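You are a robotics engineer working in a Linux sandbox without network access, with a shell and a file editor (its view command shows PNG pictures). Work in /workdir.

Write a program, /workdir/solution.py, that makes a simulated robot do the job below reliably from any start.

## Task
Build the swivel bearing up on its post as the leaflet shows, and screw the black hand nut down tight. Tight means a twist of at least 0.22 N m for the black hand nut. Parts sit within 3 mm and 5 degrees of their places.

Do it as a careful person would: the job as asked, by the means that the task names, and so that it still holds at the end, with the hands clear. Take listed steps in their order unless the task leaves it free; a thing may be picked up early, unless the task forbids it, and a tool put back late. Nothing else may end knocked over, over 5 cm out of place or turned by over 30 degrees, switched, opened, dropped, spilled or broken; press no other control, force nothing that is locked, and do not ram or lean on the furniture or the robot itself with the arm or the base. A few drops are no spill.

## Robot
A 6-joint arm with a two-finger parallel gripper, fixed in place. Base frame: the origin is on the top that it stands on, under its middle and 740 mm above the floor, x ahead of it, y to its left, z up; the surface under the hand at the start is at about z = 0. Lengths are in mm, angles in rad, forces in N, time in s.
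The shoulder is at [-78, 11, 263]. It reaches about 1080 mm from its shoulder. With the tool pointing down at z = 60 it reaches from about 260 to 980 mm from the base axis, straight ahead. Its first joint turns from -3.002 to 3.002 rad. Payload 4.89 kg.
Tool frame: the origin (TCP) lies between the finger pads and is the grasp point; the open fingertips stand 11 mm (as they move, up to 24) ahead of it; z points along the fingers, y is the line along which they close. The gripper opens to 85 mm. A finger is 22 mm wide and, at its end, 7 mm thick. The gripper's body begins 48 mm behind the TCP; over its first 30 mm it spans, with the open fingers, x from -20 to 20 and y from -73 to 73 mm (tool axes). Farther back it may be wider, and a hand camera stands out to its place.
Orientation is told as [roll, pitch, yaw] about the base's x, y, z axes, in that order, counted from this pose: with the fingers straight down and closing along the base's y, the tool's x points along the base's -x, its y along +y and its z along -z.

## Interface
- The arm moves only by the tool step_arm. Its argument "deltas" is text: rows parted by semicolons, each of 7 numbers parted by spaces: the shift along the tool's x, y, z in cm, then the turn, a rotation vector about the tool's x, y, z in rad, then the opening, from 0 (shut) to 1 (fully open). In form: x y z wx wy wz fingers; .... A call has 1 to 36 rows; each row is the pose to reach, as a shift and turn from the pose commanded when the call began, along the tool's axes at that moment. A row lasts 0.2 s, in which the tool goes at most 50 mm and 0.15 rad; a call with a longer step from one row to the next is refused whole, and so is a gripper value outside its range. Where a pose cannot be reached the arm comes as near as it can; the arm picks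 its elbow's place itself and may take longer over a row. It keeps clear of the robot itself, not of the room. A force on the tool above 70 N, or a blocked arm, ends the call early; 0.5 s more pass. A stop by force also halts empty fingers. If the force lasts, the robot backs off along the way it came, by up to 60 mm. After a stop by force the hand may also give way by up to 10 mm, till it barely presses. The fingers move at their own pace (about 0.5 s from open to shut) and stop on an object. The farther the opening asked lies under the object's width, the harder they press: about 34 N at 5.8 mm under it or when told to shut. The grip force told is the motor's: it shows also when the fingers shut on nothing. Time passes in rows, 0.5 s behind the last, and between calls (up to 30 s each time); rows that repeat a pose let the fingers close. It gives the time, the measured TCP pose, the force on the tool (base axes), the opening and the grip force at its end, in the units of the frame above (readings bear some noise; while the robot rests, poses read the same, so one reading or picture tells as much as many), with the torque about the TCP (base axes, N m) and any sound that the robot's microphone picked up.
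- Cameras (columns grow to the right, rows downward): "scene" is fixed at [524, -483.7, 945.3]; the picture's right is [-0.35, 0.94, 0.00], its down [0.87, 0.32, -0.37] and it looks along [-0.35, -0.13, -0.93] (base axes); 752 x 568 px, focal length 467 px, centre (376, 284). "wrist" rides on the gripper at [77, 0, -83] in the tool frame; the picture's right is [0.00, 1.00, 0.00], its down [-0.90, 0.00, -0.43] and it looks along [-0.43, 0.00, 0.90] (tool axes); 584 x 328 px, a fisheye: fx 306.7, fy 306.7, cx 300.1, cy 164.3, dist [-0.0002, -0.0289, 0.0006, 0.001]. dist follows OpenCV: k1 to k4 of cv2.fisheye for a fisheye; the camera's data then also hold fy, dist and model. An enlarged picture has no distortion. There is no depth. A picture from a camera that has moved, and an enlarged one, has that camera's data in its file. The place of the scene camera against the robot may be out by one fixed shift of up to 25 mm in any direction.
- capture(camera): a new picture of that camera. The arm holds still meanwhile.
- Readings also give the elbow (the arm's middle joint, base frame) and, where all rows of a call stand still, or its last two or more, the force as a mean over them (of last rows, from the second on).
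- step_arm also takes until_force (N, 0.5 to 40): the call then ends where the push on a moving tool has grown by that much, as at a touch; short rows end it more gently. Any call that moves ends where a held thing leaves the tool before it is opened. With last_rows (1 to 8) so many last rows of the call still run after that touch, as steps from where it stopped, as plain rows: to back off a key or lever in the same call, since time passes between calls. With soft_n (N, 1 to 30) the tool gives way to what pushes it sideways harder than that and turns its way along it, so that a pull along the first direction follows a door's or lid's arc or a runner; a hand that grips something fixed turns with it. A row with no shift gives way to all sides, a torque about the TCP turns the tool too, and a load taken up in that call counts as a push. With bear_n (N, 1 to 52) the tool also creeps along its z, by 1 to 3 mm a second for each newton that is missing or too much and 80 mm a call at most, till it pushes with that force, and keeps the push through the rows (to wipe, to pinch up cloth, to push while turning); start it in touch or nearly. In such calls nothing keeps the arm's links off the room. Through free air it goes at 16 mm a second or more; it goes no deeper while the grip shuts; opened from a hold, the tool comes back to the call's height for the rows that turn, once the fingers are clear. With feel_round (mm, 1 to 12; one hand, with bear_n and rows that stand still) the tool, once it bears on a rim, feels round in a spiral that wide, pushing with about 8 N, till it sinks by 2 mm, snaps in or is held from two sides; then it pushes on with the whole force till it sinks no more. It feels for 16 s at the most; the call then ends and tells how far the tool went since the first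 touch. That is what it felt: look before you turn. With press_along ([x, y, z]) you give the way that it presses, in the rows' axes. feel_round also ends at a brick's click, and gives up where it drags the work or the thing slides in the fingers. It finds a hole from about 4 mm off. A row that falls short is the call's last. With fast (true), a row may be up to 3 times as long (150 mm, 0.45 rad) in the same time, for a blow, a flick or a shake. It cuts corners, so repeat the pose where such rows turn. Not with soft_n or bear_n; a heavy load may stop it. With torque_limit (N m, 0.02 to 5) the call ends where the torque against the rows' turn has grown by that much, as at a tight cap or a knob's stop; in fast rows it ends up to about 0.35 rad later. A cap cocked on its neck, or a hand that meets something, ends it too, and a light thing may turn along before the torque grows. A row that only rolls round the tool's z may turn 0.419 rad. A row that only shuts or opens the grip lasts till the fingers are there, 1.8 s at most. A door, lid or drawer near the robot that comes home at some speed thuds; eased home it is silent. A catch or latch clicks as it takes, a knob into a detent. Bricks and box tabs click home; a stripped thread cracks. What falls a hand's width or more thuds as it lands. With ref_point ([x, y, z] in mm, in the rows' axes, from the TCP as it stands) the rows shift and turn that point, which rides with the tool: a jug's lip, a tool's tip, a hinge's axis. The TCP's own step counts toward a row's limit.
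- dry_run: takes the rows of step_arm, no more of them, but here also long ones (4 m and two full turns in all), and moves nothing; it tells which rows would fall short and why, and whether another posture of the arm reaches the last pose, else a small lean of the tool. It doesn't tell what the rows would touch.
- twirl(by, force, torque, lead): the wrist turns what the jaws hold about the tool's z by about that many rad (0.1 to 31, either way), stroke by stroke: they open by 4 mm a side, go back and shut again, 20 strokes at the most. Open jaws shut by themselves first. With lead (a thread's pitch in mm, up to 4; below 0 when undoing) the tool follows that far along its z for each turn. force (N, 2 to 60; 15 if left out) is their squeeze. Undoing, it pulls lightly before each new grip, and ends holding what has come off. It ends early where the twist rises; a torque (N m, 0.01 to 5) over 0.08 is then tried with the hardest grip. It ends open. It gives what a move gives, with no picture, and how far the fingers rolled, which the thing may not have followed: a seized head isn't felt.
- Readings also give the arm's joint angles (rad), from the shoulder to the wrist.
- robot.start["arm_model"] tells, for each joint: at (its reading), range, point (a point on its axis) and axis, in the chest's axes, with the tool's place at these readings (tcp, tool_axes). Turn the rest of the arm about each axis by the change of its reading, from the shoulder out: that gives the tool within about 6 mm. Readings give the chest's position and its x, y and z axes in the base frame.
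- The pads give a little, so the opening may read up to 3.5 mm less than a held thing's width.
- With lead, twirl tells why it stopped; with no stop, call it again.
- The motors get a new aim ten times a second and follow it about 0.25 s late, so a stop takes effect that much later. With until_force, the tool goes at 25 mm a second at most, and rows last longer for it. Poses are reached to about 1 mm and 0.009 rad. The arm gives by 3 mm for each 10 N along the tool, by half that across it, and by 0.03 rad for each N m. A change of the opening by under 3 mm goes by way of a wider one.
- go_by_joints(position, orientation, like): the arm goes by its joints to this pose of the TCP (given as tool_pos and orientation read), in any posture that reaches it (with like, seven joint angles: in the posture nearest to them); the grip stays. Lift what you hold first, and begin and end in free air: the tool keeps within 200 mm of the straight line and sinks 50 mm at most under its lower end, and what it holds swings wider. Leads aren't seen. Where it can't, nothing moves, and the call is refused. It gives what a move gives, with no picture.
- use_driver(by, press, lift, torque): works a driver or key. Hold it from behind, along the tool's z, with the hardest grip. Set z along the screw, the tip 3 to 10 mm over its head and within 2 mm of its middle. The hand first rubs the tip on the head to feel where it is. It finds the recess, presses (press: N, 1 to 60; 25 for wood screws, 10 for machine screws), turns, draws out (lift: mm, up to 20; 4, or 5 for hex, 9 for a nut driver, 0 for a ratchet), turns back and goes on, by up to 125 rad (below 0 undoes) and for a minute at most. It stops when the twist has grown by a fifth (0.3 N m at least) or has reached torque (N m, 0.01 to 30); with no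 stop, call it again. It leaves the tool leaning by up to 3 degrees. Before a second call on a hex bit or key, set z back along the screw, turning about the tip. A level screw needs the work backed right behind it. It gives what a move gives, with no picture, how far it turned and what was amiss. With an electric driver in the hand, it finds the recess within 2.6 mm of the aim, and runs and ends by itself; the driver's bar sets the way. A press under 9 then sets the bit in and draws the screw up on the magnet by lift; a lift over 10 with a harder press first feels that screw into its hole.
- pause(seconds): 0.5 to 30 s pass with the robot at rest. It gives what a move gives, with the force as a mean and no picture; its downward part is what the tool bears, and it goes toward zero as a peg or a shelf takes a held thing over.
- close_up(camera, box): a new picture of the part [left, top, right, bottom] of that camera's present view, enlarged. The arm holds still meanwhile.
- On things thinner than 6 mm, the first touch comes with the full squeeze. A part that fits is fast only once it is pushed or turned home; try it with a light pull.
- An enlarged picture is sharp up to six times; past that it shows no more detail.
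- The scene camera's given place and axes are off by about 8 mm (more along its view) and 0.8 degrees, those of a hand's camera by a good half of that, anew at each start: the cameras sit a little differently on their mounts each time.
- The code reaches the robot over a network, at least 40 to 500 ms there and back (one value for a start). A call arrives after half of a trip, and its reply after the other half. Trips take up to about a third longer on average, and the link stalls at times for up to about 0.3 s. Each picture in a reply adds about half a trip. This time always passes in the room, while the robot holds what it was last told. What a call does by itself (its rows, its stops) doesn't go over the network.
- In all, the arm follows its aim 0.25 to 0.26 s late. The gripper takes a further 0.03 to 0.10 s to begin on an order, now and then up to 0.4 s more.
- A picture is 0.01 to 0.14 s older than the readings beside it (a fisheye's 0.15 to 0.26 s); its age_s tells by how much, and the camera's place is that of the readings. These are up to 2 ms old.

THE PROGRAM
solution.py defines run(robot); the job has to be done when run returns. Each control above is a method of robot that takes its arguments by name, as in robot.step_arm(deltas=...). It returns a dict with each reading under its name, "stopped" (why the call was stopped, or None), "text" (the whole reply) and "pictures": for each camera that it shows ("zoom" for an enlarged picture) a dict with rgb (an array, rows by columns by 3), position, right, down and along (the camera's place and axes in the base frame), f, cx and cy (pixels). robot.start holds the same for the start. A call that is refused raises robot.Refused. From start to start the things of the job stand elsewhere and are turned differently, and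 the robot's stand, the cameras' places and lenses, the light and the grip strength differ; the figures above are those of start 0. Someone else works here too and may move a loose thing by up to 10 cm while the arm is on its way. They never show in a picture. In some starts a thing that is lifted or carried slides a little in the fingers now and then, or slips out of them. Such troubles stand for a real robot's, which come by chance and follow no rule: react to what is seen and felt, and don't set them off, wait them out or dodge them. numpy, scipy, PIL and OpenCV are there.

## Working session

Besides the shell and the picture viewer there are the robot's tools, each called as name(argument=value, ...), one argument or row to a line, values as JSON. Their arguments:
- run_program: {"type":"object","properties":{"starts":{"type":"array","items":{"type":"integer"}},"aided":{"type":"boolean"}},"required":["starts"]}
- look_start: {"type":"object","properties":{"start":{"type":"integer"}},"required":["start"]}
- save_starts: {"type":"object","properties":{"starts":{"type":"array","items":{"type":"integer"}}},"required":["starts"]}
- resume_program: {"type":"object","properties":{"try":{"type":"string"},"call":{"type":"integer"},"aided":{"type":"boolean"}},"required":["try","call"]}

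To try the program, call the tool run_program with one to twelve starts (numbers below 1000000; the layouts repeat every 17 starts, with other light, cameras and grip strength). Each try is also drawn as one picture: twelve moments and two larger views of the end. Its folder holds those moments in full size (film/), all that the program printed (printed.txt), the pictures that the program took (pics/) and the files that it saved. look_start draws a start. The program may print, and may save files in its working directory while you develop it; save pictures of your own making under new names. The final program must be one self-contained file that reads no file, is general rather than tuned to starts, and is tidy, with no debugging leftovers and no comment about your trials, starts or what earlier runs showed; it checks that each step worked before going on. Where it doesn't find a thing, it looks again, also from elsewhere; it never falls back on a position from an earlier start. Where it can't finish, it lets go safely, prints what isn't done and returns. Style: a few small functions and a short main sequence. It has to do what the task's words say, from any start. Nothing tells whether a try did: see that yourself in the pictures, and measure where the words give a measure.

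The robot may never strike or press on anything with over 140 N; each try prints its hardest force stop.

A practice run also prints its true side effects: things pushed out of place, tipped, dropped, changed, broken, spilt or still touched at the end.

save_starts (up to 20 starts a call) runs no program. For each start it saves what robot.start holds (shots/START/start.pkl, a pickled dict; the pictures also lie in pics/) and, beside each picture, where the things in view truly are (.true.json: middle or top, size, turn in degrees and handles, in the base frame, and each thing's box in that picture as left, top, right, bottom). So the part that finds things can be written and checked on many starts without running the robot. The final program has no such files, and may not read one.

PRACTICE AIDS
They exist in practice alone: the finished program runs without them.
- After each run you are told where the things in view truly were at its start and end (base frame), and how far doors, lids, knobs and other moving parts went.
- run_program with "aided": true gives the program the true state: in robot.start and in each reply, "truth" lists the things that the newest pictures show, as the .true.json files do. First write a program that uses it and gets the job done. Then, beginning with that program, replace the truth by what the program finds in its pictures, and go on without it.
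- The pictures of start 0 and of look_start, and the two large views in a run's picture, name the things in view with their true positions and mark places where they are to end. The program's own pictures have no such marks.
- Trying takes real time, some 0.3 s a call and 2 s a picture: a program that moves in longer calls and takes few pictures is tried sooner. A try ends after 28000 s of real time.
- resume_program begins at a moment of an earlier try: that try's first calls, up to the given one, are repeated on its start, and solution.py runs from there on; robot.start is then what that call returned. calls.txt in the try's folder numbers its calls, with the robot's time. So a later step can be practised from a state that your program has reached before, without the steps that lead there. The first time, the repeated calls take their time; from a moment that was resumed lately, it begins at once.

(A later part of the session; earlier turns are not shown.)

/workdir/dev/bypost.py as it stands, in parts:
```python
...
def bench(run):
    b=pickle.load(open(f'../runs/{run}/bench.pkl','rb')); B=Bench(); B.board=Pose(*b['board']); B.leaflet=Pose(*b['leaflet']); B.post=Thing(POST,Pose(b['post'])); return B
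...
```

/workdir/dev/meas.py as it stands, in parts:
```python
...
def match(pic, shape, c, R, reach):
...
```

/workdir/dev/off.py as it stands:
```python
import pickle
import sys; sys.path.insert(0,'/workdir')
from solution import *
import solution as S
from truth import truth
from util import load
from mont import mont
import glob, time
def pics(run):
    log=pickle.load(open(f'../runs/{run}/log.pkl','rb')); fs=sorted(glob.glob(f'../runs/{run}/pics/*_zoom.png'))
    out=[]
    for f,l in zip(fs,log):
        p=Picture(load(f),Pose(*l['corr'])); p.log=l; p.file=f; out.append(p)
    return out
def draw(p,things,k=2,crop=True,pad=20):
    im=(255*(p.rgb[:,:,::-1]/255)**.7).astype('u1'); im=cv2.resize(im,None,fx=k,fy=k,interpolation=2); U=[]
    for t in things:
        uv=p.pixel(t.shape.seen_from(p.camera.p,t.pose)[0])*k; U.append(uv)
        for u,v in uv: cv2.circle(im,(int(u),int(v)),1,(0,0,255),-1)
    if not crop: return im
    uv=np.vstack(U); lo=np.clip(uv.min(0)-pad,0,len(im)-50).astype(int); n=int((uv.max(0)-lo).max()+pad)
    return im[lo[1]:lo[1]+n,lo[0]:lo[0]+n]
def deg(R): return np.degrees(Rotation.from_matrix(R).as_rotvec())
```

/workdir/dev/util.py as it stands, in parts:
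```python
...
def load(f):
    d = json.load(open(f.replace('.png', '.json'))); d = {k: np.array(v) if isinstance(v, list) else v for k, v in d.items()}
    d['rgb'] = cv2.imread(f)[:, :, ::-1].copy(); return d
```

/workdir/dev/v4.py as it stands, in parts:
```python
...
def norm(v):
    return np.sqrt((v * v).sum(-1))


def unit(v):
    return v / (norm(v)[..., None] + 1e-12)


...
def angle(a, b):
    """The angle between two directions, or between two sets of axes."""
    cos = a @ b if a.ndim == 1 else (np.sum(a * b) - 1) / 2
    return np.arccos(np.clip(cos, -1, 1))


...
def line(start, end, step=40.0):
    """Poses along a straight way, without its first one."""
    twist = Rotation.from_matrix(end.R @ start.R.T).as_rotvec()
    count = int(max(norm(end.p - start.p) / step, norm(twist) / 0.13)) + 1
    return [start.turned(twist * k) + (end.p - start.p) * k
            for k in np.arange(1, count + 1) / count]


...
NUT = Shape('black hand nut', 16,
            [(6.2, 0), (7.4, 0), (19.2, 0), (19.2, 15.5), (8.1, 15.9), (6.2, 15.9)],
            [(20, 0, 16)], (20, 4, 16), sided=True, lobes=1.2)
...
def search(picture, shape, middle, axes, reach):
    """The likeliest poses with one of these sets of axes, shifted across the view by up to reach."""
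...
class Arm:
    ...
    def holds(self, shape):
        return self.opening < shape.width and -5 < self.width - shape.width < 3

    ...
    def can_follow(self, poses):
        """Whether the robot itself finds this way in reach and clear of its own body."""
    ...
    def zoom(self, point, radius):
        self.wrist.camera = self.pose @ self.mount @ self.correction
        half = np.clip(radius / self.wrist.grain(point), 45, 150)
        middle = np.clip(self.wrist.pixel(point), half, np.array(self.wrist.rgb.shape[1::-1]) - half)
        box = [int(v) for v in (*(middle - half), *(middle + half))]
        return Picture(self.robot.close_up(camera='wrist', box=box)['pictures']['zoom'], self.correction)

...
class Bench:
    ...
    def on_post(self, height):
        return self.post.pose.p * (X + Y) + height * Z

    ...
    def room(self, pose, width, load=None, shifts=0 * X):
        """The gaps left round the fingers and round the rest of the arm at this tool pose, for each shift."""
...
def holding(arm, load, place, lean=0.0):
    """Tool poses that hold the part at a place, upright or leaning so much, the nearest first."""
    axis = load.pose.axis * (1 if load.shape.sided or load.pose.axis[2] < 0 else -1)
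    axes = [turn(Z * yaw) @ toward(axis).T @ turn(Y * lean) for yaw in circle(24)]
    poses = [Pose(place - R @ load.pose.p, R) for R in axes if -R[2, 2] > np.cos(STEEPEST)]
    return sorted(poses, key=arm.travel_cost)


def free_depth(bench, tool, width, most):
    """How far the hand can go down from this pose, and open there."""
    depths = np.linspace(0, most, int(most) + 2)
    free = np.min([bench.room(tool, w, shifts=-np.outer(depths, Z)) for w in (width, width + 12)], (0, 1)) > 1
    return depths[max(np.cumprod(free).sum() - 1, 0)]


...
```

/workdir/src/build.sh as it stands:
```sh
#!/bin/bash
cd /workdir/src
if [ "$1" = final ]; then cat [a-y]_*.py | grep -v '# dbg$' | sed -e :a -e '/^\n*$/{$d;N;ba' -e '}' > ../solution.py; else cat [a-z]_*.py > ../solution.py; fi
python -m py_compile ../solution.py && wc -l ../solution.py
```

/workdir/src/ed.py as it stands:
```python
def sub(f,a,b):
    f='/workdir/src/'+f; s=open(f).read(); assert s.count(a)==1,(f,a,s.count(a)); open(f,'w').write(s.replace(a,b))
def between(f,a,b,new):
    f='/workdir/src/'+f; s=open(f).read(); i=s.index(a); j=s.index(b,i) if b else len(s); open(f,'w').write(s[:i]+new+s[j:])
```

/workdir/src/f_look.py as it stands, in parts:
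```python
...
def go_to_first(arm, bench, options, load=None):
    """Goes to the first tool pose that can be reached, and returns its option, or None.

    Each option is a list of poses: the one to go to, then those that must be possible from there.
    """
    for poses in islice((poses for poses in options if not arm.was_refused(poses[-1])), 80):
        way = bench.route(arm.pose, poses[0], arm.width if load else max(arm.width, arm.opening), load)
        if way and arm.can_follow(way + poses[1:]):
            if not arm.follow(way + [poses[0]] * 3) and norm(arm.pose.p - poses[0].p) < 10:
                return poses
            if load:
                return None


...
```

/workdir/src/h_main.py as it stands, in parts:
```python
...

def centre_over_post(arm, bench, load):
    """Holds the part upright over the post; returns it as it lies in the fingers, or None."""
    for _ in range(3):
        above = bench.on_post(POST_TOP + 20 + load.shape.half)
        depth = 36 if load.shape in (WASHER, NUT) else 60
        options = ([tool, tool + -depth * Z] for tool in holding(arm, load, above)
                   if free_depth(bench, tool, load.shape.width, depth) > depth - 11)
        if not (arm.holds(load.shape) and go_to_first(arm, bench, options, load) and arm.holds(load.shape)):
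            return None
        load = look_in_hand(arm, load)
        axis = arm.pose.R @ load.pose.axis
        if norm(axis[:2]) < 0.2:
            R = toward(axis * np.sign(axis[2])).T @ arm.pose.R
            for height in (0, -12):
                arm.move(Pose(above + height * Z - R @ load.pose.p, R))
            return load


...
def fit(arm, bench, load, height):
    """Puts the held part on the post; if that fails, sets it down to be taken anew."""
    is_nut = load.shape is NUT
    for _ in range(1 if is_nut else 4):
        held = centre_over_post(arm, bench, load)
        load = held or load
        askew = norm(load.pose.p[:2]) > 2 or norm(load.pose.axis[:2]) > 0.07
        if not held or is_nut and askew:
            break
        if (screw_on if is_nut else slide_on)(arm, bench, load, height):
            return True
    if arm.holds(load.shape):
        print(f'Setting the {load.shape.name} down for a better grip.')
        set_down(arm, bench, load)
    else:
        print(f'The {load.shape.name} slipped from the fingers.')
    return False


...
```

run_program(
  starts=[31415,92653,58979,323846,264338,327950,288419,716939,937510,582097,494459,230781],
)

```text
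start 31415: the program ran to its end; ended at 626 s after 237 calls; force stops 0; side effects: none; picture: runs/062_start31415/film.png
truly, at the start (base frame, mm): steel bearing race middle [704.0, -268.0, 15.0], turned -137.0 degrees; brass ball cage middle [432.0, -93.0, 5.0], turned -97.0 degrees; steel bearing race middle [515.0, -370.0, 15.0], turned 83.0 degrees; white lower bush middle [423.0, -407.0, 21.0], turned -1.0 degrees; brown swivel hub middle [820.0, -468.0, 22.0], turned -177.0 degrees; blue upper bush middle [321.0, -361.0, 23.0], turned -111.0 degrees; wide top washer middle [690.0, -345.0, 22.0], turned 0.0 degrees; black hand nut middle [273.0, -295.0, 19.0], turned 106.0 degrees; swivel post middle [470.0, -260.0, 79.0], turned -180.0 degrees; swivel job board middle [470.0, -295.0, 13.0], turned -180.0 degrees; swivel leaflet middle [458.0, -565.0, 133.0], turned 175.0 degrees
truly, at the end (base frame, mm): steel bearing race middle [470.0, -260.0, 62.0], turned -153.0 degrees; brass ball cage middle [470.0, -260.0, 53.0], turned -97.0 degrees; steel bearing race middle [470.0, -260.0, 45.0], turned 92.0 degrees; white lower bush middle [470.0, -260.0, 76.0], turned 8.0 degrees; brown swivel hub middle [470.0, -260.0, 98.0], turned -126.0 degrees; blue upper bush middle [470.0, -260.0, 122.0], turned -88.0 degrees; wide top washer middle [470.0, -259.0, 135.0], turned -7.0 degrees; black hand nut middle [470.0, -260.0, 145.0], turned 133.0 degrees; swivel post middle [470.0, -260.0, 79.0], turned 180.0 degrees; swivel job board middle [470.0, -295.0, 13.0], turned 180.0 degrees; swivel leaflet middle [458.0, -565.0, 133.0], turned 175.0 degrees
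The nut bore a steady twist of 0.39 N m.
The bearing is built and the nut is tight.

start 92653: the program ran to its end; ended at 661 s after 229 calls; force stops 0; side effects: none; picture: runs/062_start92653/film.png
truly, at the start (base frame, mm): steel bearing race middle [580.0, -146.0, 15.0], turned -9.0 degrees; brass ball cage middle [278.0, -219.0, 16.0], turned -78.0 degrees; steel bearing race middle [583.0, 46.0, 4.0], turned -24.0 degrees; white lower bush middle [186.0, -334.0, 21.0], turned 46.0 degrees; brown swivel hub middle [628.0, -265.0, 39.0], turned 140.0 degrees; blue upper bush middle [341.0, -104.0, 12.0], turned -45.0 degrees; wide top washer middle [690.0, -295.0, 22.0], turned 0.0 degrees; black hand nut middle [444.0, -364.0, 19.0], turned -125.0 degrees; swivel post middle [470.0, -210.0, 79.0], turned -180.0 degrees; swivel leaflet middle [434.0, -514.0, 133.0], turned -179.0 degrees; swivel job board middle [470.0, -245.0, 13.0], turned -180.0 degrees
truly, at the end (base frame, mm): steel bearing race middle [470.0, -210.0, 45.0], turned -34.0 degrees; brass ball cage middle [470.0, -210.0, 53.0], turned -52.0 degrees; steel bearing race middle [470.0, -210.0, 62.0], turned -58.0 degrees; white lower bush middle [470.0, -210.0, 76.0], turned 87.0 degrees; brown swivel hub middle [470.0, -210.0, 98.0], turned 136.0 degrees; blue upper bush middle [470.0, -210.0, 122.0], turned -45.0 degrees; wide top washer middle [470.0, -210.0, 135.0], turned -6.0 degrees; black hand nut middle [470.0, -210.0, 145.0], turned -105.0 degrees; swivel post middle [470.0, -210.0, 79.0], turned 180.0 degrees; swivel job board middle [470.0, -245.0, 13.0], turned 180.0 degrees; swivel leaflet middle [434.0, -514.0, 133.0], turned -179.0 degrees
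The nut bore a steady twist of 0.37 N m.
The bearing is built and the nut is tight.

start 58979: the program ran to its end; ended at 670 s after 232 calls; force stops 0; side effects: none; picture: runs/062_start58979/film.png
truly, at the start (base frame, mm): steel bearing race middle [416.0, -396.0, 15.0], turned -66.0 degrees; brass ball cage middle [184.0, -220.0, 16.0], turned -129.0 degrees; steel bearing race middle [599.0, -162.0, 12.0], turned 153.0 degrees; white lower bush middle [191.0, -146.0, 10.0], turned 173.0 degrees; brown swivel hub middle [731.0, -229.0, 21.0], turned -90.0 degrees; blue upper bush middle [294.0, -370.0, 23.0], turned -89.0 degrees; wide top washer middle [590.0, -345.0, 22.0], turned 0.0 degrees; black hand nut middle [185.0, -357.0, 19.0], turned 87.0 degrees; swivel leaflet middle [347.0, -561.0, 133.0], turned 179.0 degrees; swivel job board middle [370.0, -295.0, 13.0], turned 180.0 degrees; swivel post middle [370.0, -260.0, 79.0], turned 180.0 degrees
truly, at the end (base frame, mm): steel bearing race middle [371.0, -260.0, 45.0], turned -69.0 degrees; brass ball cage middle [371.0, -260.0, 53.0], turned -99.0 degrees; steel bearing race middle [371.0, -260.0, 62.0], turned 116.0 degrees; white lower bush middle [370.0, -260.0, 76.0], turned -170.0 degrees; brown swivel hub middle [370.0, -260.0, 98.0], turned -91.0 degrees; blue upper bush middle [370.0, -260.0, 122.0], turned -79.0 degrees; wide top washer middle [371.0, -259.0, 135.0], turned -20.0 degrees; black hand nut middle [370.0, -260.0, 145.0], turned 120.0 degrees; swivel post middle [370.0, -260.0, 79.0], turned 180.0 degrees; swivel job board middle [370.0, -295.0, 13.0], turned 180.0 degrees; swivel leaflet middle [347.0, -561.0, 133.0], turned 179.0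 degrees
The nut bore a steady twist of 0.40 N m.
The bearing is built and the nut is tight.

start 323846: the program ran to its end; ended at 876 s after 352 calls; force stops 0; side effects: none; picture: runs/062_start323846/film.png
truly, at the start (base frame, mm): steel bearing race middle [741.0, -64.0, 13.0], turned -29.0 degrees; brass ball cage middle [332.0, -323.0, 15.0], turned 178.0 degrees; steel bearing race middle [577.0, 6.0, 4.0], turned 137.0 degrees; white lower bush middle [332.0, -63.0, 19.0], turned 52.0 degrees; brown swivel hub middle [491.0, -36.0, 28.0], turned 156.0 degrees; blue upper bush middle [212.0, -313.0, 23.0], turned 131.0 degrees; wide top washer middle [690.0, -245.0, 22.0], turned 0.0 degrees; black hand nut middle [466.0, -275.0, 19.0], turned -166.0 degrees; swivel leaflet middle [492.0, -477.0, 133.0], turned -178.0 degrees; swivel job board middle [470.0, -195.0, 13.0], turned 180.0 degrees; swivel post middle [470.0, -160.0, 79.0], turned 180.0 degrees
truly, at the end (base frame, mm): steel bearing race middle [470.0, -160.0, 62.0], turned -60.0 degrees; brass ball cage middle [470.0, -160.0, 53.0], turned -152.0 degrees; steel bearing race middle [470.0, -160.0, 45.0], turned 109.0 degrees; white lower bush middle [470.0, -160.0, 76.0], turned -103.0 degrees; brown swivel hub middle [470.0, -160.0, 98.0], turned 138.0 degrees; blue upper bush middle [470.0, -160.0, 122.0], turned -173.0 degrees; wide top washer middle [470.0, -161.0, 135.0], turned -13.0 degrees; black hand nut middle [470.0, -160.0, 145.0], turned 104.0 degrees; swivel post middle [470.0, -160.0, 79.0], turned -180.0 degrees; swivel job board middle [470.0, -195.0, 13.0], turned 180.0 degrees; swivel leaflet middle [492.0, -477.0, 133.0], turned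 -178.0 degrees
The white lower bush slipped from the fingers.
The blue upper bush slipped from the fingers.
Setting the black hand nut down for a better grip.
Setting the black hand nut down for a better grip.
The nut bore a steady twist of 0.40 N m.
The bearing is built and the nut is tight.

start 264338: the program ran to its end; ended at 721 s after 260 calls; force stops 0; side effects: none; picture: runs/062_start264338/film.png
truly, at the start (base frame, mm): steel bearing race middle [665.0, -172.0, 15.0], turned -75.0 degrees; brass ball cage middle [205.0, -162.0, 16.0], turned 86.0 degrees; steel bearing race middle [494.0, -233.0, 15.0], turned -31.0 degrees; white lower bush middle [185.0, -89.0, 10.0], turned -169.0 degrees; brown swivel hub middle [376.0, -93.0, 33.0], turned -152.0 degrees; blue upper bush middle [93.0, -332.0, 23.0], turned -118.0 degrees; wide top washer middle [590.0, -295.0, 22.0], turned 0.0 degrees; black hand nut middle [384.0, -375.0, 17.0], turned -112.0 degrees; swivel leaflet middle [445.0, -524.0, 133.0], turned -179.0 degrees; swivel job board middle [370.0, -245.0, 13.0], turned -180.0 degrees; swivel post middle [370.0, -210.0, 79.0], turned -180.0 degrees
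truly, at the end (base frame, mm): steel bearing race middle [370.0, -210.0, 62.0], turned -96.0 degrees; brass ball cage middle [370.0, -210.0, 53.0], turned 119.0 degrees; steel bearing race middle [370.0, -210.0, 45.0], turned -31.0 degrees; white lower bush middle [370.0, -210.0, 76.0], turned -156.0 degrees; brown swivel hub middle [369.0, -210.0, 98.0], turned -175.0 degrees; blue upper bush middle [370.0, -210.0, 122.0], turned -75.0 degrees; wide top washer middle [370.0, -210.0, 135.0], turned -10.0 degrees; black hand nut middle [370.0, -210.0, 145.0], turned -94.0 degrees; swivel post middle [370.0, -210.0, 79.0], turned -180.0 degrees; swivel job board middle [370.0, -245.0, 13.0], turned 180.0 degrees; swivel leaflet middle [445.0, -524.0, 133.0], turned -179.0 degrees
Setting the black hand nut down for a better grip.
The nut bore a steady twist of 0.38 N m.
The bearing is built and the nut is tight.

start 327950: the program ran to its end; ended at 631 s after 238 calls; force stops 0; side effects: none; picture: runs/062_start327950/film.png
truly, at the start (base frame, mm): steel bearing race middle [580.0, -146.0, 15.0], turned -9.0 degrees; brass ball cage middle [278.0, -219.0, 16.0], turned -78.0 degrees; steel bearing race middle [583.0, 46.0, 4.0], turned -24.0 degrees; white lower bush middle [186.0, -334.0, 21.0], turned 46.0 degrees; brown swivel hub middle [628.0, -265.0, 39.0], turned 140.0 degrees; blue upper bush middle [341.0, -104.0, 12.0], turned -45.0 degrees; wide top washer middle [690.0, -295.0, 22.0], turned 0.0 degrees; black hand nut middle [444.0, -364.0, 19.0], turned -125.0 degrees
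truly, at the end (base frame, mm): steel bearing race middle [470.0, -210.0, 45.0], turned -30.0 degrees; brass ball cage middle [470.0, -210.0, 53.0], turned -60.0 degrees; steel bearing race middle [470.0, -210.0, 62.0], turned -62.0 degrees; white lower bush middle [470.0, -210.0, 76.0], turned 95.0 degrees; brown swivel hub middle [470.0, -209.0, 98.0], turned 126.0 degrees; blue upper bush middle [470.0, -210.0, 122.0], turned -47.0 degrees; wide top washer middle [470.0, -210.0, 135.0], turned -2.0 degrees; black hand nut middle [470.0, -210.0, 145.0], turned -106.0 degrees; swivel post middle [470.0, -210.0, 79.0], turned 180.0 degrees; swivel job board middle [470.0, -245.0, 13.0], turned -180.0 degrees; swivel leaflet middle [434.0, -514.0, 133.0], turned -179.0 degrees
The brown hub was not gripped; looking again.
The nut bore a steady twist of 0.41 N m.
The bearing is built and the nut is tight.

start 288419: the program ran to its end; ended at 630 s after 228 calls; force stops 0; side effects: none; picture: runs/062_start288419/film.png
truly, at the start (base frame, mm): steel bearing race middle [744.0, -174.0, 15.0], turned -64.0 degrees; brass ball cage middle [307.0, -309.0, 16.0], turned 168.0 degrees; steel bearing race middle [695.0, -269.0, 15.0], turned 64.0 degrees; white lower bush middle [286.0, -161.0, 18.0], turned -16.0 degrees; brown swivel hub middle [422.0, -372.0, 39.0], turned 46.0 degrees; blue upper bush middle [639.0, -414.0, 23.0], turned -87.0 degrees; wide top washer middle [690.0, -345.0, 22.0], turned 0.0 degrees; black hand nut middle [218.0, -389.0, 19.0], turned -117.0 degrees; swivel post middle [470.0, -260.0, 79.0], turned -180.0 degrees; swivel job board middle [470.0, -295.0, 13.0], turned -180.0 degrees
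truly, at the end (base frame, mm): steel bearing race middle [470.0, -260.0, 62.0], turned -82.0 degrees; brass ball cage middle [470.0, -259.0, 53.0], turned -166.0 degrees; steel bearing race middle [470.0, -260.0, 45.0], turned 38.0 degrees; white lower bush middle [470.0, -260.0, 76.0], turned -126.0 degrees; brown swivel hub middle [470.0, -260.0, 98.0], turned 51.0 degrees; blue upper bush middle [470.0, -260.0, 122.0], turned -89.0 degrees; wide top washer middle [470.0, -260.0, 135.0], turned -6.0 degrees; black hand nut middle [470.0, -260.0, 145.0], turned -74.0 degrees; swivel post middle [470.0, -260.0, 79.0], turned -180.0 degrees; swivel job board middle [470.0, -295.0, 13.0], turned 180.0 degrees; swivel leaflet middle [444.0, -560.0, 133.0], turned 178.0 degrees
The nut bore a steady twist of 0.42 N m.
The bearing is built and the nut is tight.

start 716939: the program ran to its end; ended at 684 s after 259 calls; force stops 0; side effects: none; picture: runs/062_start716939/film.png
truly, at the start (base frame, mm): steel bearing race middle [756.0, -279.0, 15.0], turned -154.0 degrees; brass ball cage middle [168.0, -304.0, 15.0], turned -84.0 degrees; steel bearing race middle [685.0, -60.0, 12.0], turned 170.0 degrees; white lower bush middle [432.0, -49.0, 10.0], turned 47.0 degrees; brown swivel hub middle [758.0, -197.0, 39.0], turned -54.0 degrees; blue upper bush middle [505.0, -265.0, 23.0], turned 155.0 degrees; wide top washer middle [690.0, -245.0, 22.0], turned 0.0 degrees; black hand nut middle [333.0, -316.0, 19.0], turned 2.0 degrees; swivel post middle [470.0, -160.0, 79.0], turned 180.0 degrees
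truly, at the end (base frame, mm): steel bearing race middle [470.0, -161.0, 62.0], turned -157.0 degrees; brass ball cage middle [470.0, -161.0, 53.0], turned 5.0 degrees; steel bearing race middle [470.0, -161.0, 45.0], turned 121.0 degrees; white lower bush middle [470.0, -161.0, 76.0], turned 44.0 degrees; brown swivel hub middle [470.0, -161.0, 98.0], turned -67.0 degrees; blue upper bush middle [470.0, -161.0, 122.0], turned 154.0 degrees; wide top washer middle [470.0, -160.0, 135.0], turned -12.0 degrees; black hand nut middle [470.0, -160.0, 145.0], turned 27.0 degrees; swivel post middle [470.0, -160.0, 79.0], turned 180.0 degrees; swivel job board middle [470.0, -195.0, 13.0], turned 180.0 degrees; swivel leaflet middle [602.0, -475.0, 133.0], turned 178.0 degrees
The blue upper bush was not gripped; looking again.
The nut bore a steady twist of 0.42 N m.
The bearing is built and the nut is tight.

start 937510: the program ran to its end; ended at 673 s after 275 calls; force stops 0; side effects: none; picture: runs/062_start937510/film.png
truly, at the start (base frame, mm): steel bearing race middle [543.0, -255.0, 15.0], turned 86.0 degrees; brass ball cage middle [134.0, -268.0, 16.0], turned 53.0 degrees; steel bearing race middle [547.0, -174.0, 15.0], turned 113.0 degrees; white lower bush middle [411.0, -235.0, 21.0], turned 154.0 degrees; brown swivel hub middle [626.0, 8.0, 28.0], turned 30.0 degrees; blue upper bush middle [341.0, 13.0, 12.0], turned -26.0 degrees; wide top washer middle [640.0, -195.0, 22.0], turned 0.0 degrees; black hand nut middle [304.0, -275.0, 17.0], turned -87.0 degrees; swivel post middle [420.0, -110.0, 79.0], turned 180.0 degrees; swivel job board middle [420.0, -145.0, 13.0], turned 180.0 degrees; swivel leaflet middle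 [460.0, -414.0, 133.0], turned 179.0 degrees
truly, at the end (base frame, mm): steel bearing race middle [420.0, -110.0, 62.0], turned 90.0 degrees; brass ball cage middle [420.0, -110.0, 53.0], turned 123.0 degrees; steel bearing race middle [420.0, -110.0, 45.0], turned 102.0 degrees; brown swivel hub middle [420.0, -110.0, 98.0], turned -3.0 degrees; blue upper bush middle [420.0, -110.0, 122.0], turned -32.0 degrees; wide top washer middle [420.0, -110.0, 135.0], turned -2.0 degrees; black hand nut middle [420.0, -110.0, 145.0], turned -84.0 degrees; swivel post middle [420.0, -110.0, 79.0], turned 180.0 degrees; swivel job board middle [420.0, -145.0, 13.0], turned 180.0 degrees; swivel leaflet middle [460.0, -414.0, 133.0], turned 179.0 degrees
Setting the black hand nut down for a better grip.
The nut bore a steady twist of 0.45 N m.
The bearing is built and the nut is tight.

start 582097: the program ran to its end; ended at 813 s after 281 calls; force stops 0; side effects: none; picture: runs/062_start582097/film.png
truly, at the start (base frame, mm): steel bearing race middle [95.0, -598.0, 15.0], turned 144.0 degrees; brass ball cage middle [285.0, -576.0, 16.0], turned 73.0 degrees; steel bearing race middle [389.0, -608.0, 11.0], turned 161.0 degrees; white lower bush middle [-136.0, -436.0, 21.0], turned 5.0 degrees; brown swivel hub middle [186.0, -857.0, 22.0], turned 135.0 degrees; wide top washer middle [244.0, -732.0, 22.0], turned -45.0 degrees; black hand nut middle [35.0, -562.0, 19.0], turned 118.0 degrees; swivel post middle [149.0, -516.0, 79.0], turned 135.0 degrees; swivel job board middle [124.0, -541.0, 13.0], turned 135.0 degrees
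truly, at the end (base frame, mm): steel bearing race middle [148.0, -516.0, 62.0], turned 168.0 degrees; brass ball cage middle [149.0, -516.0, 53.0], turned 65.0 degrees; steel bearing race middle [149.0, -516.0, 45.0], turned 134.0 degrees; white lower bush middle [148.0, -516.0, 76.0], turned 40.0 degrees; brown swivel hub middle [148.0, -516.0, 98.0], turned -92.0 degrees; blue upper bush middle [148.0, -516.0, 122.0], turned -32.0 degrees; wide top washer middle [148.0, -516.0, 135.0], turned 145.0 degrees; black hand nut middle [149.0, -516.0, 145.0], turned 122.0 degrees; swivel post middle [149.0, -516.0, 79.0], turned 135.0 degrees; swivel job board middle [124.0, -541.0, 13.0], turned 135.0 degrees; swivel leaflet middle [-128.0, -673.0, 133.0], turned 130.0 degrees
The steel race slipped from the fingers.
The washer slipped from the fingers.
The nut bore a steady twist of 0.49 N m.
The bearing is built and the nut is tight.

start 494459: the program ran to its end; ended at 675 s after 244 calls; force stops 0; side effects: none; picture: runs/062_start494459/film.png
truly, at the start (base frame, mm): steel bearing race middle [744.0, -174.0, 15.0], turned -64.0 degrees; brass ball cage middle [307.0, -309.0, 16.0], turned 168.0 degrees; steel bearing race middle [695.0, -269.0, 15.0], turned 64.0 degrees; white lower bush middle [286.0, -161.0, 18.0], turned -16.0 degrees; brown swivel hub middle [422.0, -372.0, 39.0], turned 46.0 degrees; blue upper bush middle [639.0, -414.0, 23.0], turned -87.0 degrees; wide top washer middle [690.0, -345.0, 22.0], turned 0.0 degrees; black hand nut middle [218.0, -389.0, 19.0], turned -117.0 degrees; swivel post middle [470.0, -260.0, 79.0], turned -180.0 degrees; swivel job board middle [470.0, -295.0, 13.0], turned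 -180.0 degrees; swivel leaflet middle [444.0, -560.0, 133.0], turned 178.0 degrees
truly, at the end (base frame, mm): steel bearing race middle [470.0, -260.0, 62.0], turned -90.0 degrees; brass ball cage middle [470.0, -260.0, 53.0], turned -163.0 degrees; steel bearing race middle [470.0, -260.0, 45.0], turned 52.0 degrees; brown swivel hub middle [470.0, -259.0, 98.0], turned 52.0 degrees; blue upper bush middle [470.0, -260.0, 122.0], turned -98.0 degrees; wide top washer middle [470.0, -260.0, 135.0], turned -8.0 degrees; black hand nut middle [470.0, -260.0, 145.0], turned -79.0 degrees; swivel post middle [470.0, -260.0, 79.0], turned 180.0 degrees; swivel job board middle [470.0, -295.0, 13.0], turned 180.0 degrees; swivel leaflet middle [444.0, -560.0, 133.0], turned 178.0 degrees
The brown hub was not gripped; looking again.
The nut bore a steady twist of 0.45 N m.
The bearing is built and the nut is tight.

start 230781: the program ran to its end; ended at 634 s after 201 calls; force stops 0; side effects: sw race1 on the floor; picture: runs/062_start230781/film.png
truly, at the start (base frame, mm): steel bearing race middle [416.0, -396.0, 15.0], turned -66.0 degrees; brass ball cage middle [184.0, -220.0, 16.0], turned -129.0 degrees; steel bearing race middle [599.0, -162.0, 12.0], turned 153.0 degrees; white lower bush middle [191.0, -146.0, 10.0], turned 173.0 degrees; brown swivel hub middle [731.0, -229.0, 21.0], turned -90.0 degrees; blue upper bush middle [294.0, -370.0, 23.0], turned -89.0 degrees; wide top washer middle [590.0, -345.0, 22.0], turned 0.0 degrees; black hand nut middle [185.0, -357.0, 19.0], turned 87.0 degrees; swivel leaflet middle [347.0, -561.0, 133.0], turned 179.0 degrees; swivel post middle [370.0, -260.0, 79.0], turned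 180.0 degrees; swivel job board middle [370.0, -295.0, 13.0], turned 180.0 degrees
truly, at the end (base frame, mm): steel bearing race middle [370.0, -260.0, 45.0], turned -63.0 degrees; brass ball cage middle [370.0, -260.0, 54.0], turned -109.0 degrees; white lower bush middle [191.0, -146.0, 10.0], turned 173.0 degrees; brown swivel hub middle [731.0, -229.0, 21.0], turned -90.0 degrees; blue upper bush middle [294.0, -370.0, 23.0], turned -89.0 degrees; wide top washer middle [590.0, -345.0, 22.0], turned 0.0 degrees; black hand nut middle [185.0, -357.0, 19.0], turned 87.0 degrees; swivel leaflet middle [347.0, -561.0, 133.0], turned 179.0 degrees; swivel post middle [370.0, -260.0, 79.0], turned 180.0 degrees; swivel job board middle [370.0, -295.0, 13.0], turned 180.0 degrees
The steel race slipped from the fingers.
Stopped: the steel race was not found. Not done: steel race, white lower bush, brown hub, blue upper bush, washer, black hand nut
```

```bash
cd /workdir && python - <<'E'
import glob,re,numpy as np
num=lambda s:np.array([float(v) for v in s.split()])
rows=[]
for f in sorted(glob.glob('runs/*/notes.txt')):
    L=open(f).read().split('\n'); last=None
    for i,l in enumerate(L):
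        m=re.match(r'\d+ (steel race|brass ball cage|white lower bush|brown hub|blue upper bush|washer|black hand nut) [\d.]+ \[([^\]]+)\] lean (\d+)',l)
        if m: last=m
        real='left the tool' in l
        if (real or 'DROP' in l) and last:
            p=num(re.search(r'\[([^\]]+)\]',l)[1])
            nxt=next((mm for k in L[i+1:] for mm in [re.match(r'\d+ '+last[1]+r' [\d.]+ \[([^\]]+)\] lean (\d+)',k)] if mm),None)
            if real: rows.append((last[1][:11],f.split('/')[1],int(last[3]),p[2],np.hypot(*(num(nxt[1])-p)[:2]) if nxt else -1,nxt[2] if nxt else '-'))
for r in sorted(rows,key=lambda r:(r[0],r[3])): print('%-11s %-14s lean0 %3d z %3.0f dist %4.0f lean %s'%r)
E
python - <<'E'
import glob, cv2, json, numpy as np
d='/workdir/runs/062_start230781'
calls=[l.split() for l in open(d+'/calls.txt')]
print(' '.join(c[0]+':'+c[1]+c[-1][0] for c in calls[84:112]))
cu=[c for c in calls if c[-1]=='close_up']
fs=sorted(glob.glob(d+'/pics/*zoom.png')); t=[]
for c,f in zip(cu,fs):
    if 84<=int(c[0])<=108:
        im=cv2.resize(cv2.imread(f),(300,300),interpolation=cv2.INTER_AREA); cv2.putText(im,c[0]+' '+c[1],(5,22),0,0.7,(0,0,255),2); t.append(im)
cv2.imwrite('/workdir/dev/s.png',np.hstack(t[:5]))
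E
```

```text
black hand  039_start1025  lean0  35 z 101 dist   33 lean 27
black hand  038_start1029  lean0   2 z 106 dist   16 lean 1
black hand  038_start1029  lean0   1 z 107 dist   18 lean 1
black hand  038_start1029  lean0   1 z 107 dist    4 lean 0
brass ball  028_start56    lean0   1 z 101 dist    7 lean 1
brass ball  056_start2023  lean0   0 z 106 dist    2 lean 1
brass ball  039_start1029  lean0   1 z 106 dist   -1 lean -
brass ball  043_start8     lean0   0 z 107 dist    1 lean 1
brass ball  026_start44    lean0   1 z 191 dist    0 lean 31
brass ball  028_start56    lean0   0 z 193 dist  129 lean 1
brass ball  052_start2023  lean0   0 z 223 dist   24 lean 0
brown hub   039_start1029  lean0   0 z 133 dist   -1 lean -
brown hub   054_start2023  lean0  88 z 170 dist   41 lean 1
brown hub   033_start58    lean0   0 z 212 dist  138 lean 0
steel race  043_start4     lean0  26 z  99 dist   20 lean 27
steel race  044_start4     lean0  26 z  99 dist  141 lean 18
steel race  038_start1025  lean0   0 z 104 dist    3 lean 1
steel race  048_start5     lean0   2 z 105 dist    2 lean 0
steel race  027_start49    lean0   0 z 105 dist    3 lean 0
steel race  048_start5     lean0   0 z 105 dist    0 lean 2
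steel race  028_start56    lean0   1 z 107 dist    2 lean 1
steel race  028_start52    lean0   1 z 179 dist    3 lean 27
steel race  038_start1025  lean0   1 z 190 dist   -1 lean -
steel race  056_start2023  lean0   1 z 225 dist  133 lean 0
steel race  056_start8     lean0   1 z 235 dist  259 lean 2
washer      048_start12    lean0   1 z 112 dist    4 lean 25
white lower 044_start4     lean0  18 z 212 dist  251 lean 0
85:224.5d 86:228.0s 87:228.2c 88:232.5d 89:235.8s 90:235.9c 91:237.9d 92:239.2s 93:243.8s 94:245.1s 95:246.8s 96:248.9s 97:249.2d 98:251.6s 99:252.1d 100:255.2s 101:255.4c 102:260.8d 103:266.1s 104:266.3c 105:273.4d 106:277.1s 107:277.2c 108:284.9d 109:288.2s 110:288.5c 111:295.1d 112:298.6s
```

View /workdir/dev/s.png

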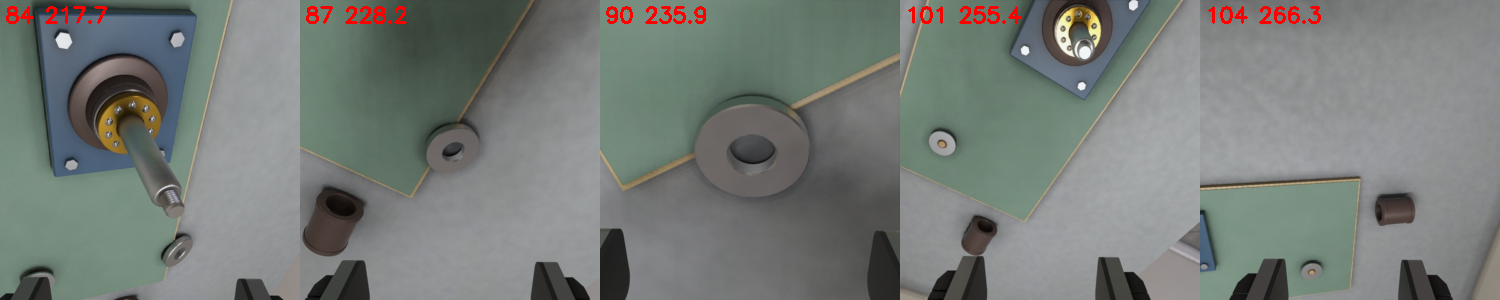

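```bash
cd /workdir && python - <<'E'
import glob,re,numpy as np
num=lambda s:np.array([float(v) for v in s.split()])
rows=[]
for f in sorted(glob.glob('runs/*/notes.txt')):
    if "INJECT = 'drop'" not in open(f.replace('notes.txt','solution.py')).read(): continue
    L=open(f).read().split('\n')
    for i,l in enumerate(L):
        m=re.search(r'DROP ([a-z ]+) \[([^\]]+)\]',l)
        if m:
            p=num(m[2])
            nxt=next((mm for k in L[i+1:] for mm in [re.match(r'\d+ '+m[1]+r' [\d.]+ \[([^\]]+)\] lean (\d+)',k)] if mm),None)
            rows.append((m[1][:10],p[2],np.hypot(*(num(nxt[1])-p)[:2]) if nxt else -1))
import itertools
for k,g in itertools.groupby(sorted(rows),key=lambda r:r[0]): print(k,' '.join('%.0f:%.0f'%r[1:] for r in g))
E
```

```text
black hand 192:2 194:59
blue upper 143:2 186:41 190:37 202:1 207:1
brass ball 155:0 168:-1 176:87 189:-1
brown hub 201:154 214:-1 218:-1 220:126
steel race 98:2 100:399 104:2 105:2 106:311 106:180 143:2 148:211 154:213 156:0 164:187 186:6 187:-1 188:1 220:7
washer 112:0 178:51 186:182 186:9 188:158
white lowe 182:106 196:4 197:-1 199:-1 201:-1 203:-1 220:200
```

```bash
cd /workdir/src && python - <<'E'
from ed import *
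sub('h_main.py', '''def centre_over_post(arm, bench, load):''', '''def bring_near(arm, bench, load):
    """Carries the part low and upright to the post's side, where there is room for that."""
    away = (arm.pose.p - bench.post.pose.p) * (X + Y)
    place = bench.on_post(85 + load.shape.half) + unit(away) * min(norm(away), 125)
    options = ([tool] for tool in holding(arm, load, place)
               if bench.room(tool, arm.width, load).min() > 24 and free_depth(bench, tool, arm.width, 46) > 45)
    if arm.holds(load.shape):
        go_to_first(arm, bench, options, load)


def centre_over_post(arm, bench, load):''')
sub('h_main.py', '''    is_nut = load.shape is NUT
''', '''    is_nut = load.shape is NUT
    bring_near(arm, bench, load)
''')
sub('f_look.py', '''        if way and arm.can_follow(way + poses[1:]):
''', '''        if way and arm.can_follow(way + poses[1:]):
            if load:  # at half speed
                way = [pose for start, end in zip([arm.pose] + way, way) for pose in line(start, end, 22)]
                say('  carry', arm.pose.p, poses[0].p, 'top', max(w.p[2] for w in way), len(way), 'turn', angle(arm.pose.R, poses[0].R))  # dbg
''')
E
./build.sh; sed -n 1,60p ../dev/fuzz.py
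```

```text
1498 ../solution.py
import os; os.environ['OMP_NUM_THREADS']='1'; os.environ['OPENBLAS_NUM_THREADS']='1'
from off import *
from multiprocessing import Pool
class A:
    opening=58.; width=40.; mount=Pose([77,0,-83]); joints=np.array([0,0,1.9,1.9,1.57,0])
    def travel_cost(self,pose): return Arm.travel_cost(self,pose)
    def was_refused(self,p): return False
BEN={}
for f in sorted(glob.glob('../runs/0[2-5]*/bench.pkl')): BEN[int(f.split('start')[1].split('/')[0])%17]=f
def case(seed):
    rng=np.random.default_rng(seed); lay=0 if seed%3==0 else rng.choice(list(BEN))
    b=pickle.load(open(BEN[lay],'rb'))
    B=Bench(); B.board=Pose(*b['board']); B.leaflet=Pose(*b['leaflet']); B.post=Thing(POST,Pose(b['post']))
    k=rng.integers(8); shape=STACK[k][0]; B.built=[Thing(s,Pose(B.on_post(h))) for s,h in STACK[:k]]
    def place(s,edge):
        while 1:
            p=B.board([rng.uniform(200,380) if edge else rng.uniform(-480,380),rng.uniform(-230,170),0]); p[2]=B.ground(p)+s.half
            if B.distance((p*(X+Y)+45*Z)[None])[0]>s.drums[0][0]+1: return Thing(s,Pose(p))
    for s,_ in STACK[k+1:]: B.loose.append(place(s,0))
    t=place(shape,seed%2); arm=A()
    if norm((t.pose.p-SHOULDER)[:2])<250: return 'skip',
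    home=Pose(B.on_post(330),turn(Z*rng.uniform(0,6.3))@DOWN)
    if joints_for(home) is None: return 'skip',
    arm.joints=joints_for(home)
    g=next((g for g in islice(grasps(arm,B,t),80) if B.route(home,g[0],arm.opening)),None)
    if not g: return 'nograsp',seed,lay,shape.name,t.pose.p.round(),'r',round(norm((t.pose.p-SHOULDER)[:2])),'gap',round(B.distance((t.pose.p*(X+Y)+45*Z)[None])[0]),'leaf',round(B.from_leaflet(t.pose.p)),'nb',round(min([999]+[norm(o.pose.p-t.pose.p) for o in B.loose])),'any',bool(next(grasps(arm,B,t),None))
    load=Thing(shape,g[1].inverse()@t.pose); lifted=g[1]+(12*Z-60*g[1].axis+rng.normal(0,0.7,3))
    a=B.route(lifted,home,shape.width,load); c=B.route(g[0]+rng.normal(0,1.5,3),home,arm.opening)
    return ('ok',) if a and c else ('DEAD',seed,lay,shape.name,t.pose.p.round(),bool(a),bool(c),B.room(lifted,shape.width,load).round(1))
if __name__=='__main__':
    t0=time.time()
    with Pool(os.cpu_count()) as P: R=P.map(case,range(int(sys.argv[1])),1)
    from collections import Counter
    print(len(BEN),Counter(r[0] for r in R),time.time()-t0)
    for r in [r for r in R if r[0]=='DEAD'][:25]+[r for r in R if r[0]=='nograsp' and r[6]>250]: print(*r)
```

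run_program(
  starts=[230781,2041,2039,2023,2028,2031],
  aided=true,
)

```text
start 230781: the program ran to its end; ended at 779 s after 289 calls; force stops 0; side effects: none; picture: runs/063_start230781/film.png
truly, at the start (base frame, mm): steel bearing race middle [416.0, -396.0, 15.0], turned -66.0 degrees; brass ball cage middle [184.0, -220.0, 16.0], turned -129.0 degrees; steel bearing race middle [599.0, -162.0, 12.0], turned 153.0 degrees; white lower bush middle [191.0, -146.0, 10.0], turned 173.0 degrees; brown swivel hub middle [731.0, -229.0, 21.0], turned -90.0 degrees; blue upper bush middle [294.0, -370.0, 23.0], turned -89.0 degrees; wide top washer middle [590.0, -345.0, 22.0], turned 0.0 degrees; black hand nut middle [185.0, -357.0, 19.0], turned 87.0 degrees; swivel leaflet middle [347.0, -561.0, 133.0], turned 179.0 degrees; swivel post middle [370.0, -260.0, 79.0], turned 180.0 degrees; swivel job board middle [370.0, -295.0, 13.0], turned 180.0 degrees
truly, at the end (base frame, mm): steel bearing race middle [370.0, -260.0, 62.0], turned -71.0 degrees; brass ball cage middle [370.0, -260.0, 53.0], turned -106.0 degrees; steel bearing race middle [370.0, -259.0, 45.0], turned 115.0 degrees; white lower bush middle [370.0, -260.0, 76.0], turned -160.0 degrees; brown swivel hub middle [370.0, -260.0, 98.0], turned -60.0 degrees; blue upper bush middle [370.0, -260.0, 122.0], turned -78.0 degrees; wide top washer middle [370.0, -260.0, 135.0], turned -14.0 degrees; black hand nut middle [370.0, -260.0, 145.0], turned 116.0 degrees; swivel post middle [370.0, -260.0, 79.0], turned 180.0 degrees; swivel job board middle [370.0, -295.0, 13.0], turned 180.0 degrees; swivel leaflet middle [347.0, -561.0, 133.0], turned 179.0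 degrees
The steel race slipped from the fingers.
The nut bore a steady twist of 0.43 N m.
The bearing is built and the nut is tight.
cpu 193 calls 289 pics 48 t 778.8

start 2041: the program ran to its end; ended at 715 s after 254 calls; force stops 0; side effects: none; picture: runs/063_start2041/film.png
truly, at the start (base frame, mm): steel bearing race middle [779.0, -195.0, 12.0], turned 68.0 degrees; brass ball cage middle [362.0, -385.0, 16.0], turned -4.0 degrees; steel bearing race middle [443.0, -380.0, 15.0], turned -119.0 degrees; white lower bush middle [334.0, -316.0, 21.0], turned -115.0 degrees; brown swivel hub middle [584.0, -205.0, 39.0], turned 19.0 degrees; blue upper bush middle [620.0, -349.0, 23.0], turned -142.0 degrees; wide top washer middle [690.0, -345.0, 22.0], turned 0.0 degrees; black hand nut middle [256.0, -406.0, 19.0], turned -120.0 degrees; swivel post middle [470.0, -260.0, 79.0], turned -180.0 degrees
truly, at the end (base frame, mm): steel bearing race middle [470.0, -260.0, 45.0], turned 29.0 degrees; brass ball cage middle [471.0, -260.0, 53.0], turned 14.0 degrees; steel bearing race middle [471.0, -260.0, 62.0], turned -106.0 degrees; white lower bush middle [470.0, -260.0, 76.0], turned -110.0 degrees; brown swivel hub middle [470.0, -261.0, 98.0], turned 1.0 degrees; blue upper bush middle [470.0, -260.0, 122.0], turned -135.0 degrees; wide top washer middle [470.0, -260.0, 135.0], turned -1.0 degrees; black hand nut middle [470.0, -260.0, 145.0], turned -84.0 degrees; swivel post middle [470.0, -260.0, 79.0], turned 180.0 degrees; swivel job board middle [470.0, -295.0, 13.0], turned 180.0 degrees; swivel leaflet middle [552.0, -550.0, 133.0], turned -180.0 degrees
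The brass ball cage was not gripped; looking again.
The nut bore a steady twist of 0.41 N m.
The bearing is built and the nut is tight.
cpu 183 calls 254 pics 45 t 715.0

start 2039: the program ran to its end; ended at 859 s after 289 calls; force stops 0; side effects: none; picture: runs/063_start2039/film.png
truly, at the start (base frame, mm): steel bearing race middle [704.0, -268.0, 15.0], turned -137.0 degrees; brass ball cage middle [432.0, -93.0, 5.0], turned -97.0 degrees; steel bearing race middle [515.0, -370.0, 15.0], turned 83.0 degrees; white lower bush middle [423.0, -407.0, 21.0], turned -1.0 degrees; brown swivel hub middle [820.0, -468.0, 22.0], turned -177.0 degrees; blue upper bush middle [321.0, -361.0, 23.0], turned -111.0 degrees; wide top washer middle [690.0, -345.0, 22.0], turned 0.0 degrees; black hand nut middle [273.0, -295.0, 19.0], turned 106.0 degrees; swivel post middle [470.0, -260.0, 79.0], turned -180.0 degrees; swivel job board middle [470.0, -295.0, 13.0], turned -180.0 degrees
truly, at the end (base frame, mm): steel bearing race middle [470.0, -260.0, 45.0], turned -157.0 degrees; brass ball cage middle [470.0, -260.0, 53.0], turned -125.0 degrees; steel bearing race middle [470.0, -260.0, 62.0], turned 85.0 degrees; white lower bush middle [470.0, -260.0, 76.0], turned 22.0 degrees; brown swivel hub middle [470.0, -260.0, 98.0], turned -114.0 degrees; blue upper bush middle [470.0, -260.0, 122.0], turned -92.0 degrees; wide top washer middle [469.0, -260.0, 135.0], turned -2.0 degrees; black hand nut middle [470.0, -260.0, 145.0], turned 135.0 degrees; swivel post middle [470.0, -260.0, 79.0], turned -180.0 degrees; swivel job board middle [470.0, -295.0, 13.0], turned 180.0 degrees; swivel leaflet middle [458.0, -565.0, 133.0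], turned 175.0 degrees
The steel race slipped from the fingers.
The brass ball cage slipped from the fingers.
The brass ball cage was not gripped; looking again.
The nut bore a steady twist of 0.54 N m.
The bearing is built and the nut is tight.
cpu 215 calls 289 pics 51 t 858.1

start 2023: the program ran to its end; ended at 689 s after 243 calls; force stops 0; side effects: none; picture: runs/063_start2023/film.png
truly, at the start (base frame, mm): steel bearing race middle [95.0, -598.0, 15.0], turned 144.0 degrees; brass ball cage middle [285.0, -576.0, 16.0], turned 73.0 degrees; steel bearing race middle [389.0, -608.0, 11.0], turned 161.0 degrees; white lower bush middle [-136.0, -436.0, 21.0], turned 5.0 degrees; brown swivel hub middle [186.0, -857.0, 22.0], turned 135.0 degrees; blue upper bush middle [-70.0, -480.0, 23.0], turned -63.0 degrees; wide top washer middle [244.0, -732.0, 22.0], turned -45.0 degrees; black hand nut middle [35.0, -562.0, 19.0], turned 118.0 degrees; swivel leaflet middle [-128.0, -673.0, 133.0], turned 130.0 degrees; swivel post middle [149.0, -516.0, 79.0], turned 135.0 degrees
truly, at the end (base frame, mm): steel bearing race middle [149.0, -516.0, 45.0], turned 153.0 degrees; brass ball cage middle [149.0, -516.0, 53.0], turned 63.0 degrees; steel bearing race middle [149.0, -517.0, 62.0], turned 130.0 degrees; white lower bush middle [148.0, -517.0, 76.0], turned 10.0 degrees; brown swivel hub middle [148.0, -517.0, 98.0], turned -47.0 degrees; blue upper bush middle [148.0, -516.0, 122.0], turned -36.0 degrees; wide top washer middle [148.0, -516.0, 135.0], turned -47.0 degrees; black hand nut middle [149.0, -516.0, 145.0], turned 136.0 degrees; swivel post middle [149.0, -516.0, 79.0], turned 135.0 degrees; swivel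 job board middle [124.0, -541.0, 13.0], turned 135.0 degrees; swivel leaflet middle [-128.0, -673.0, 133.0], turned 130.0 degrees
The nut bore a steady twist of 0.47 N m.
The bearing is built and the nut is tight.
cpu 182 calls 243 pics 43 t 689.0

start 2028: the program ran to its end; ended at 949 s after 331 calls; force stops 0; side effects: none; picture: runs/063_start2028/film.png
truly, at the start (base frame, mm): steel bearing race middle [665.0, -172.0, 15.0], turned -75.0 degrees; brass ball cage middle [205.0, -162.0, 16.0], turned 86.0 degrees; steel bearing race middle [494.0, -233.0, 15.0], turned -31.0 degrees; white lower bush middle [185.0, -89.0, 10.0], turned -169.0 degrees; brown swivel hub middle [376.0, -93.0, 33.0], turned -152.0 degrees; blue upper bush middle [93.0, -332.0, 23.0], turned -118.0 degrees; wide top washer middle [590.0, -295.0, 22.0], turned 0.0 degrees; black hand nut middle [384.0, -375.0, 17.0], turned -112.0 degrees; swivel leaflet middle [445.0, -524.0, 133.0], turned -179.0 degrees; swivel job board middle [370.0, -245.0, 13.0], turned -180.0 degrees; swivel post middle [370.0, -210.0, 79.0], turned -180.0 degrees
truly, at the end (base frame, mm): steel bearing race middle [370.0, -210.0, 45.0], turned -100.0 degrees; brass ball cage middle [370.0, -210.0, 53.0], turned 124.0 degrees; steel bearing race middle [370.0, -210.0, 62.0], turned -103.0 degrees; white lower bush middle [370.0, -210.0, 76.0], turned -170.0 degrees; brown swivel hub middle [370.0, -210.0, 98.0], turned -173.0 degrees; blue upper bush middle [370.0, -210.0, 122.0], turned -75.0 degrees; wide top washer middle [370.0, -211.0, 135.0], turned -20.0 degrees; black hand nut middle [370.0, -210.0, 145.0], turned 152.0 degrees; swivel post middle [370.0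, -210.0, 79.0], turned -180.0 degrees; swivel job board middle [370.0, -245.0, 13.0], turned 180.0 degrees; swivel leaflet middle [445.0, -524.0, 133.0], turned -179.0 degrees
The steel race slipped from the fingers.
The brass ball cage slipped from the fingers.
The steel race slipped from the fingers.
Setting the black hand nut down for a better grip.
The nut bore a steady twist of 0.49 N m.
The bearing is built and the nut is tight.
cpu 259 calls 331 pics 57 t 948.2

start 2031: the program ran to its end; ended at 1000 s after 353 calls; force stops 0; side effects: none; picture: runs/063_start2031/film.png
truly, at the start (base frame, mm): steel bearing race middle [551.0, 23.0, 4.0], turned 120.0 degrees; brass ball cage middle [326.0, -103.0, 16.0], turned -22.0 degrees; steel bearing race middle [755.0, -194.0, 15.0], turned -112.0 degrees; white lower bush middle [489.0, -62.0, 18.0], turned 103.0 degrees; brown swivel hub middle [523.0, -271.0, 39.0], turned -69.0 degrees; blue upper bush middle [402.0, -310.0, 23.0], turned 143.0 degrees; wide top washer middle [690.0, -245.0, 22.0], turned 0.0 degrees; black hand nut middle [278.0, -259.0, 19.0], turned -61.0 degrees; swivel post middle [470.0, -160.0, 79.0], turned 180.0 degrees
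truly, at the end (base frame, mm): steel bearing race middle [470.0, -160.0, 62.0], turned 104.0 degrees; brass ball cage middle [470.0, -160.0, 53.0], turned -21.0 degrees; steel bearing race middle [470.0, -160.0, 45.0], turned -115.0 degrees; white lower bush middle [470.0, -160.0, 76.0], turned 68.0 degrees; brown swivel hub middle [469.0, -161.0, 98.0], turned -66.0 degrees; blue upper bush middle [470.0, -160.0, 122.0], turned 155.0 degrees; wide top washer middle [470.0, -160.0, 135.0], turned 2.0 degrees; black hand nut middle [470.0, -160.0, 145.0], turned -21.0 degrees; swivel post middle [470.0, -160.0, 79.0], turned 180.0 degrees; swivel job board middle [470.0, -195.0, 13.0], turned 180.0 degrees; swivel leaflet middle [406.0, -483.0, 133.0], turned -180.0 degrees
The white lower bush was not gripped; looking again.
The brown hub was not gripped; looking again.
The blue upper bush slipped from the fingers.
The blue upper bush slipped from the fingers.
Setting the blue upper bush down for a better grip.
The blue upper bush slipped from the fingers.
The nut bore a steady twist of 0.40 N m.
The bearing is built and the nut is tight.
cpu 274 calls 353 pics 66 t 999.5
```

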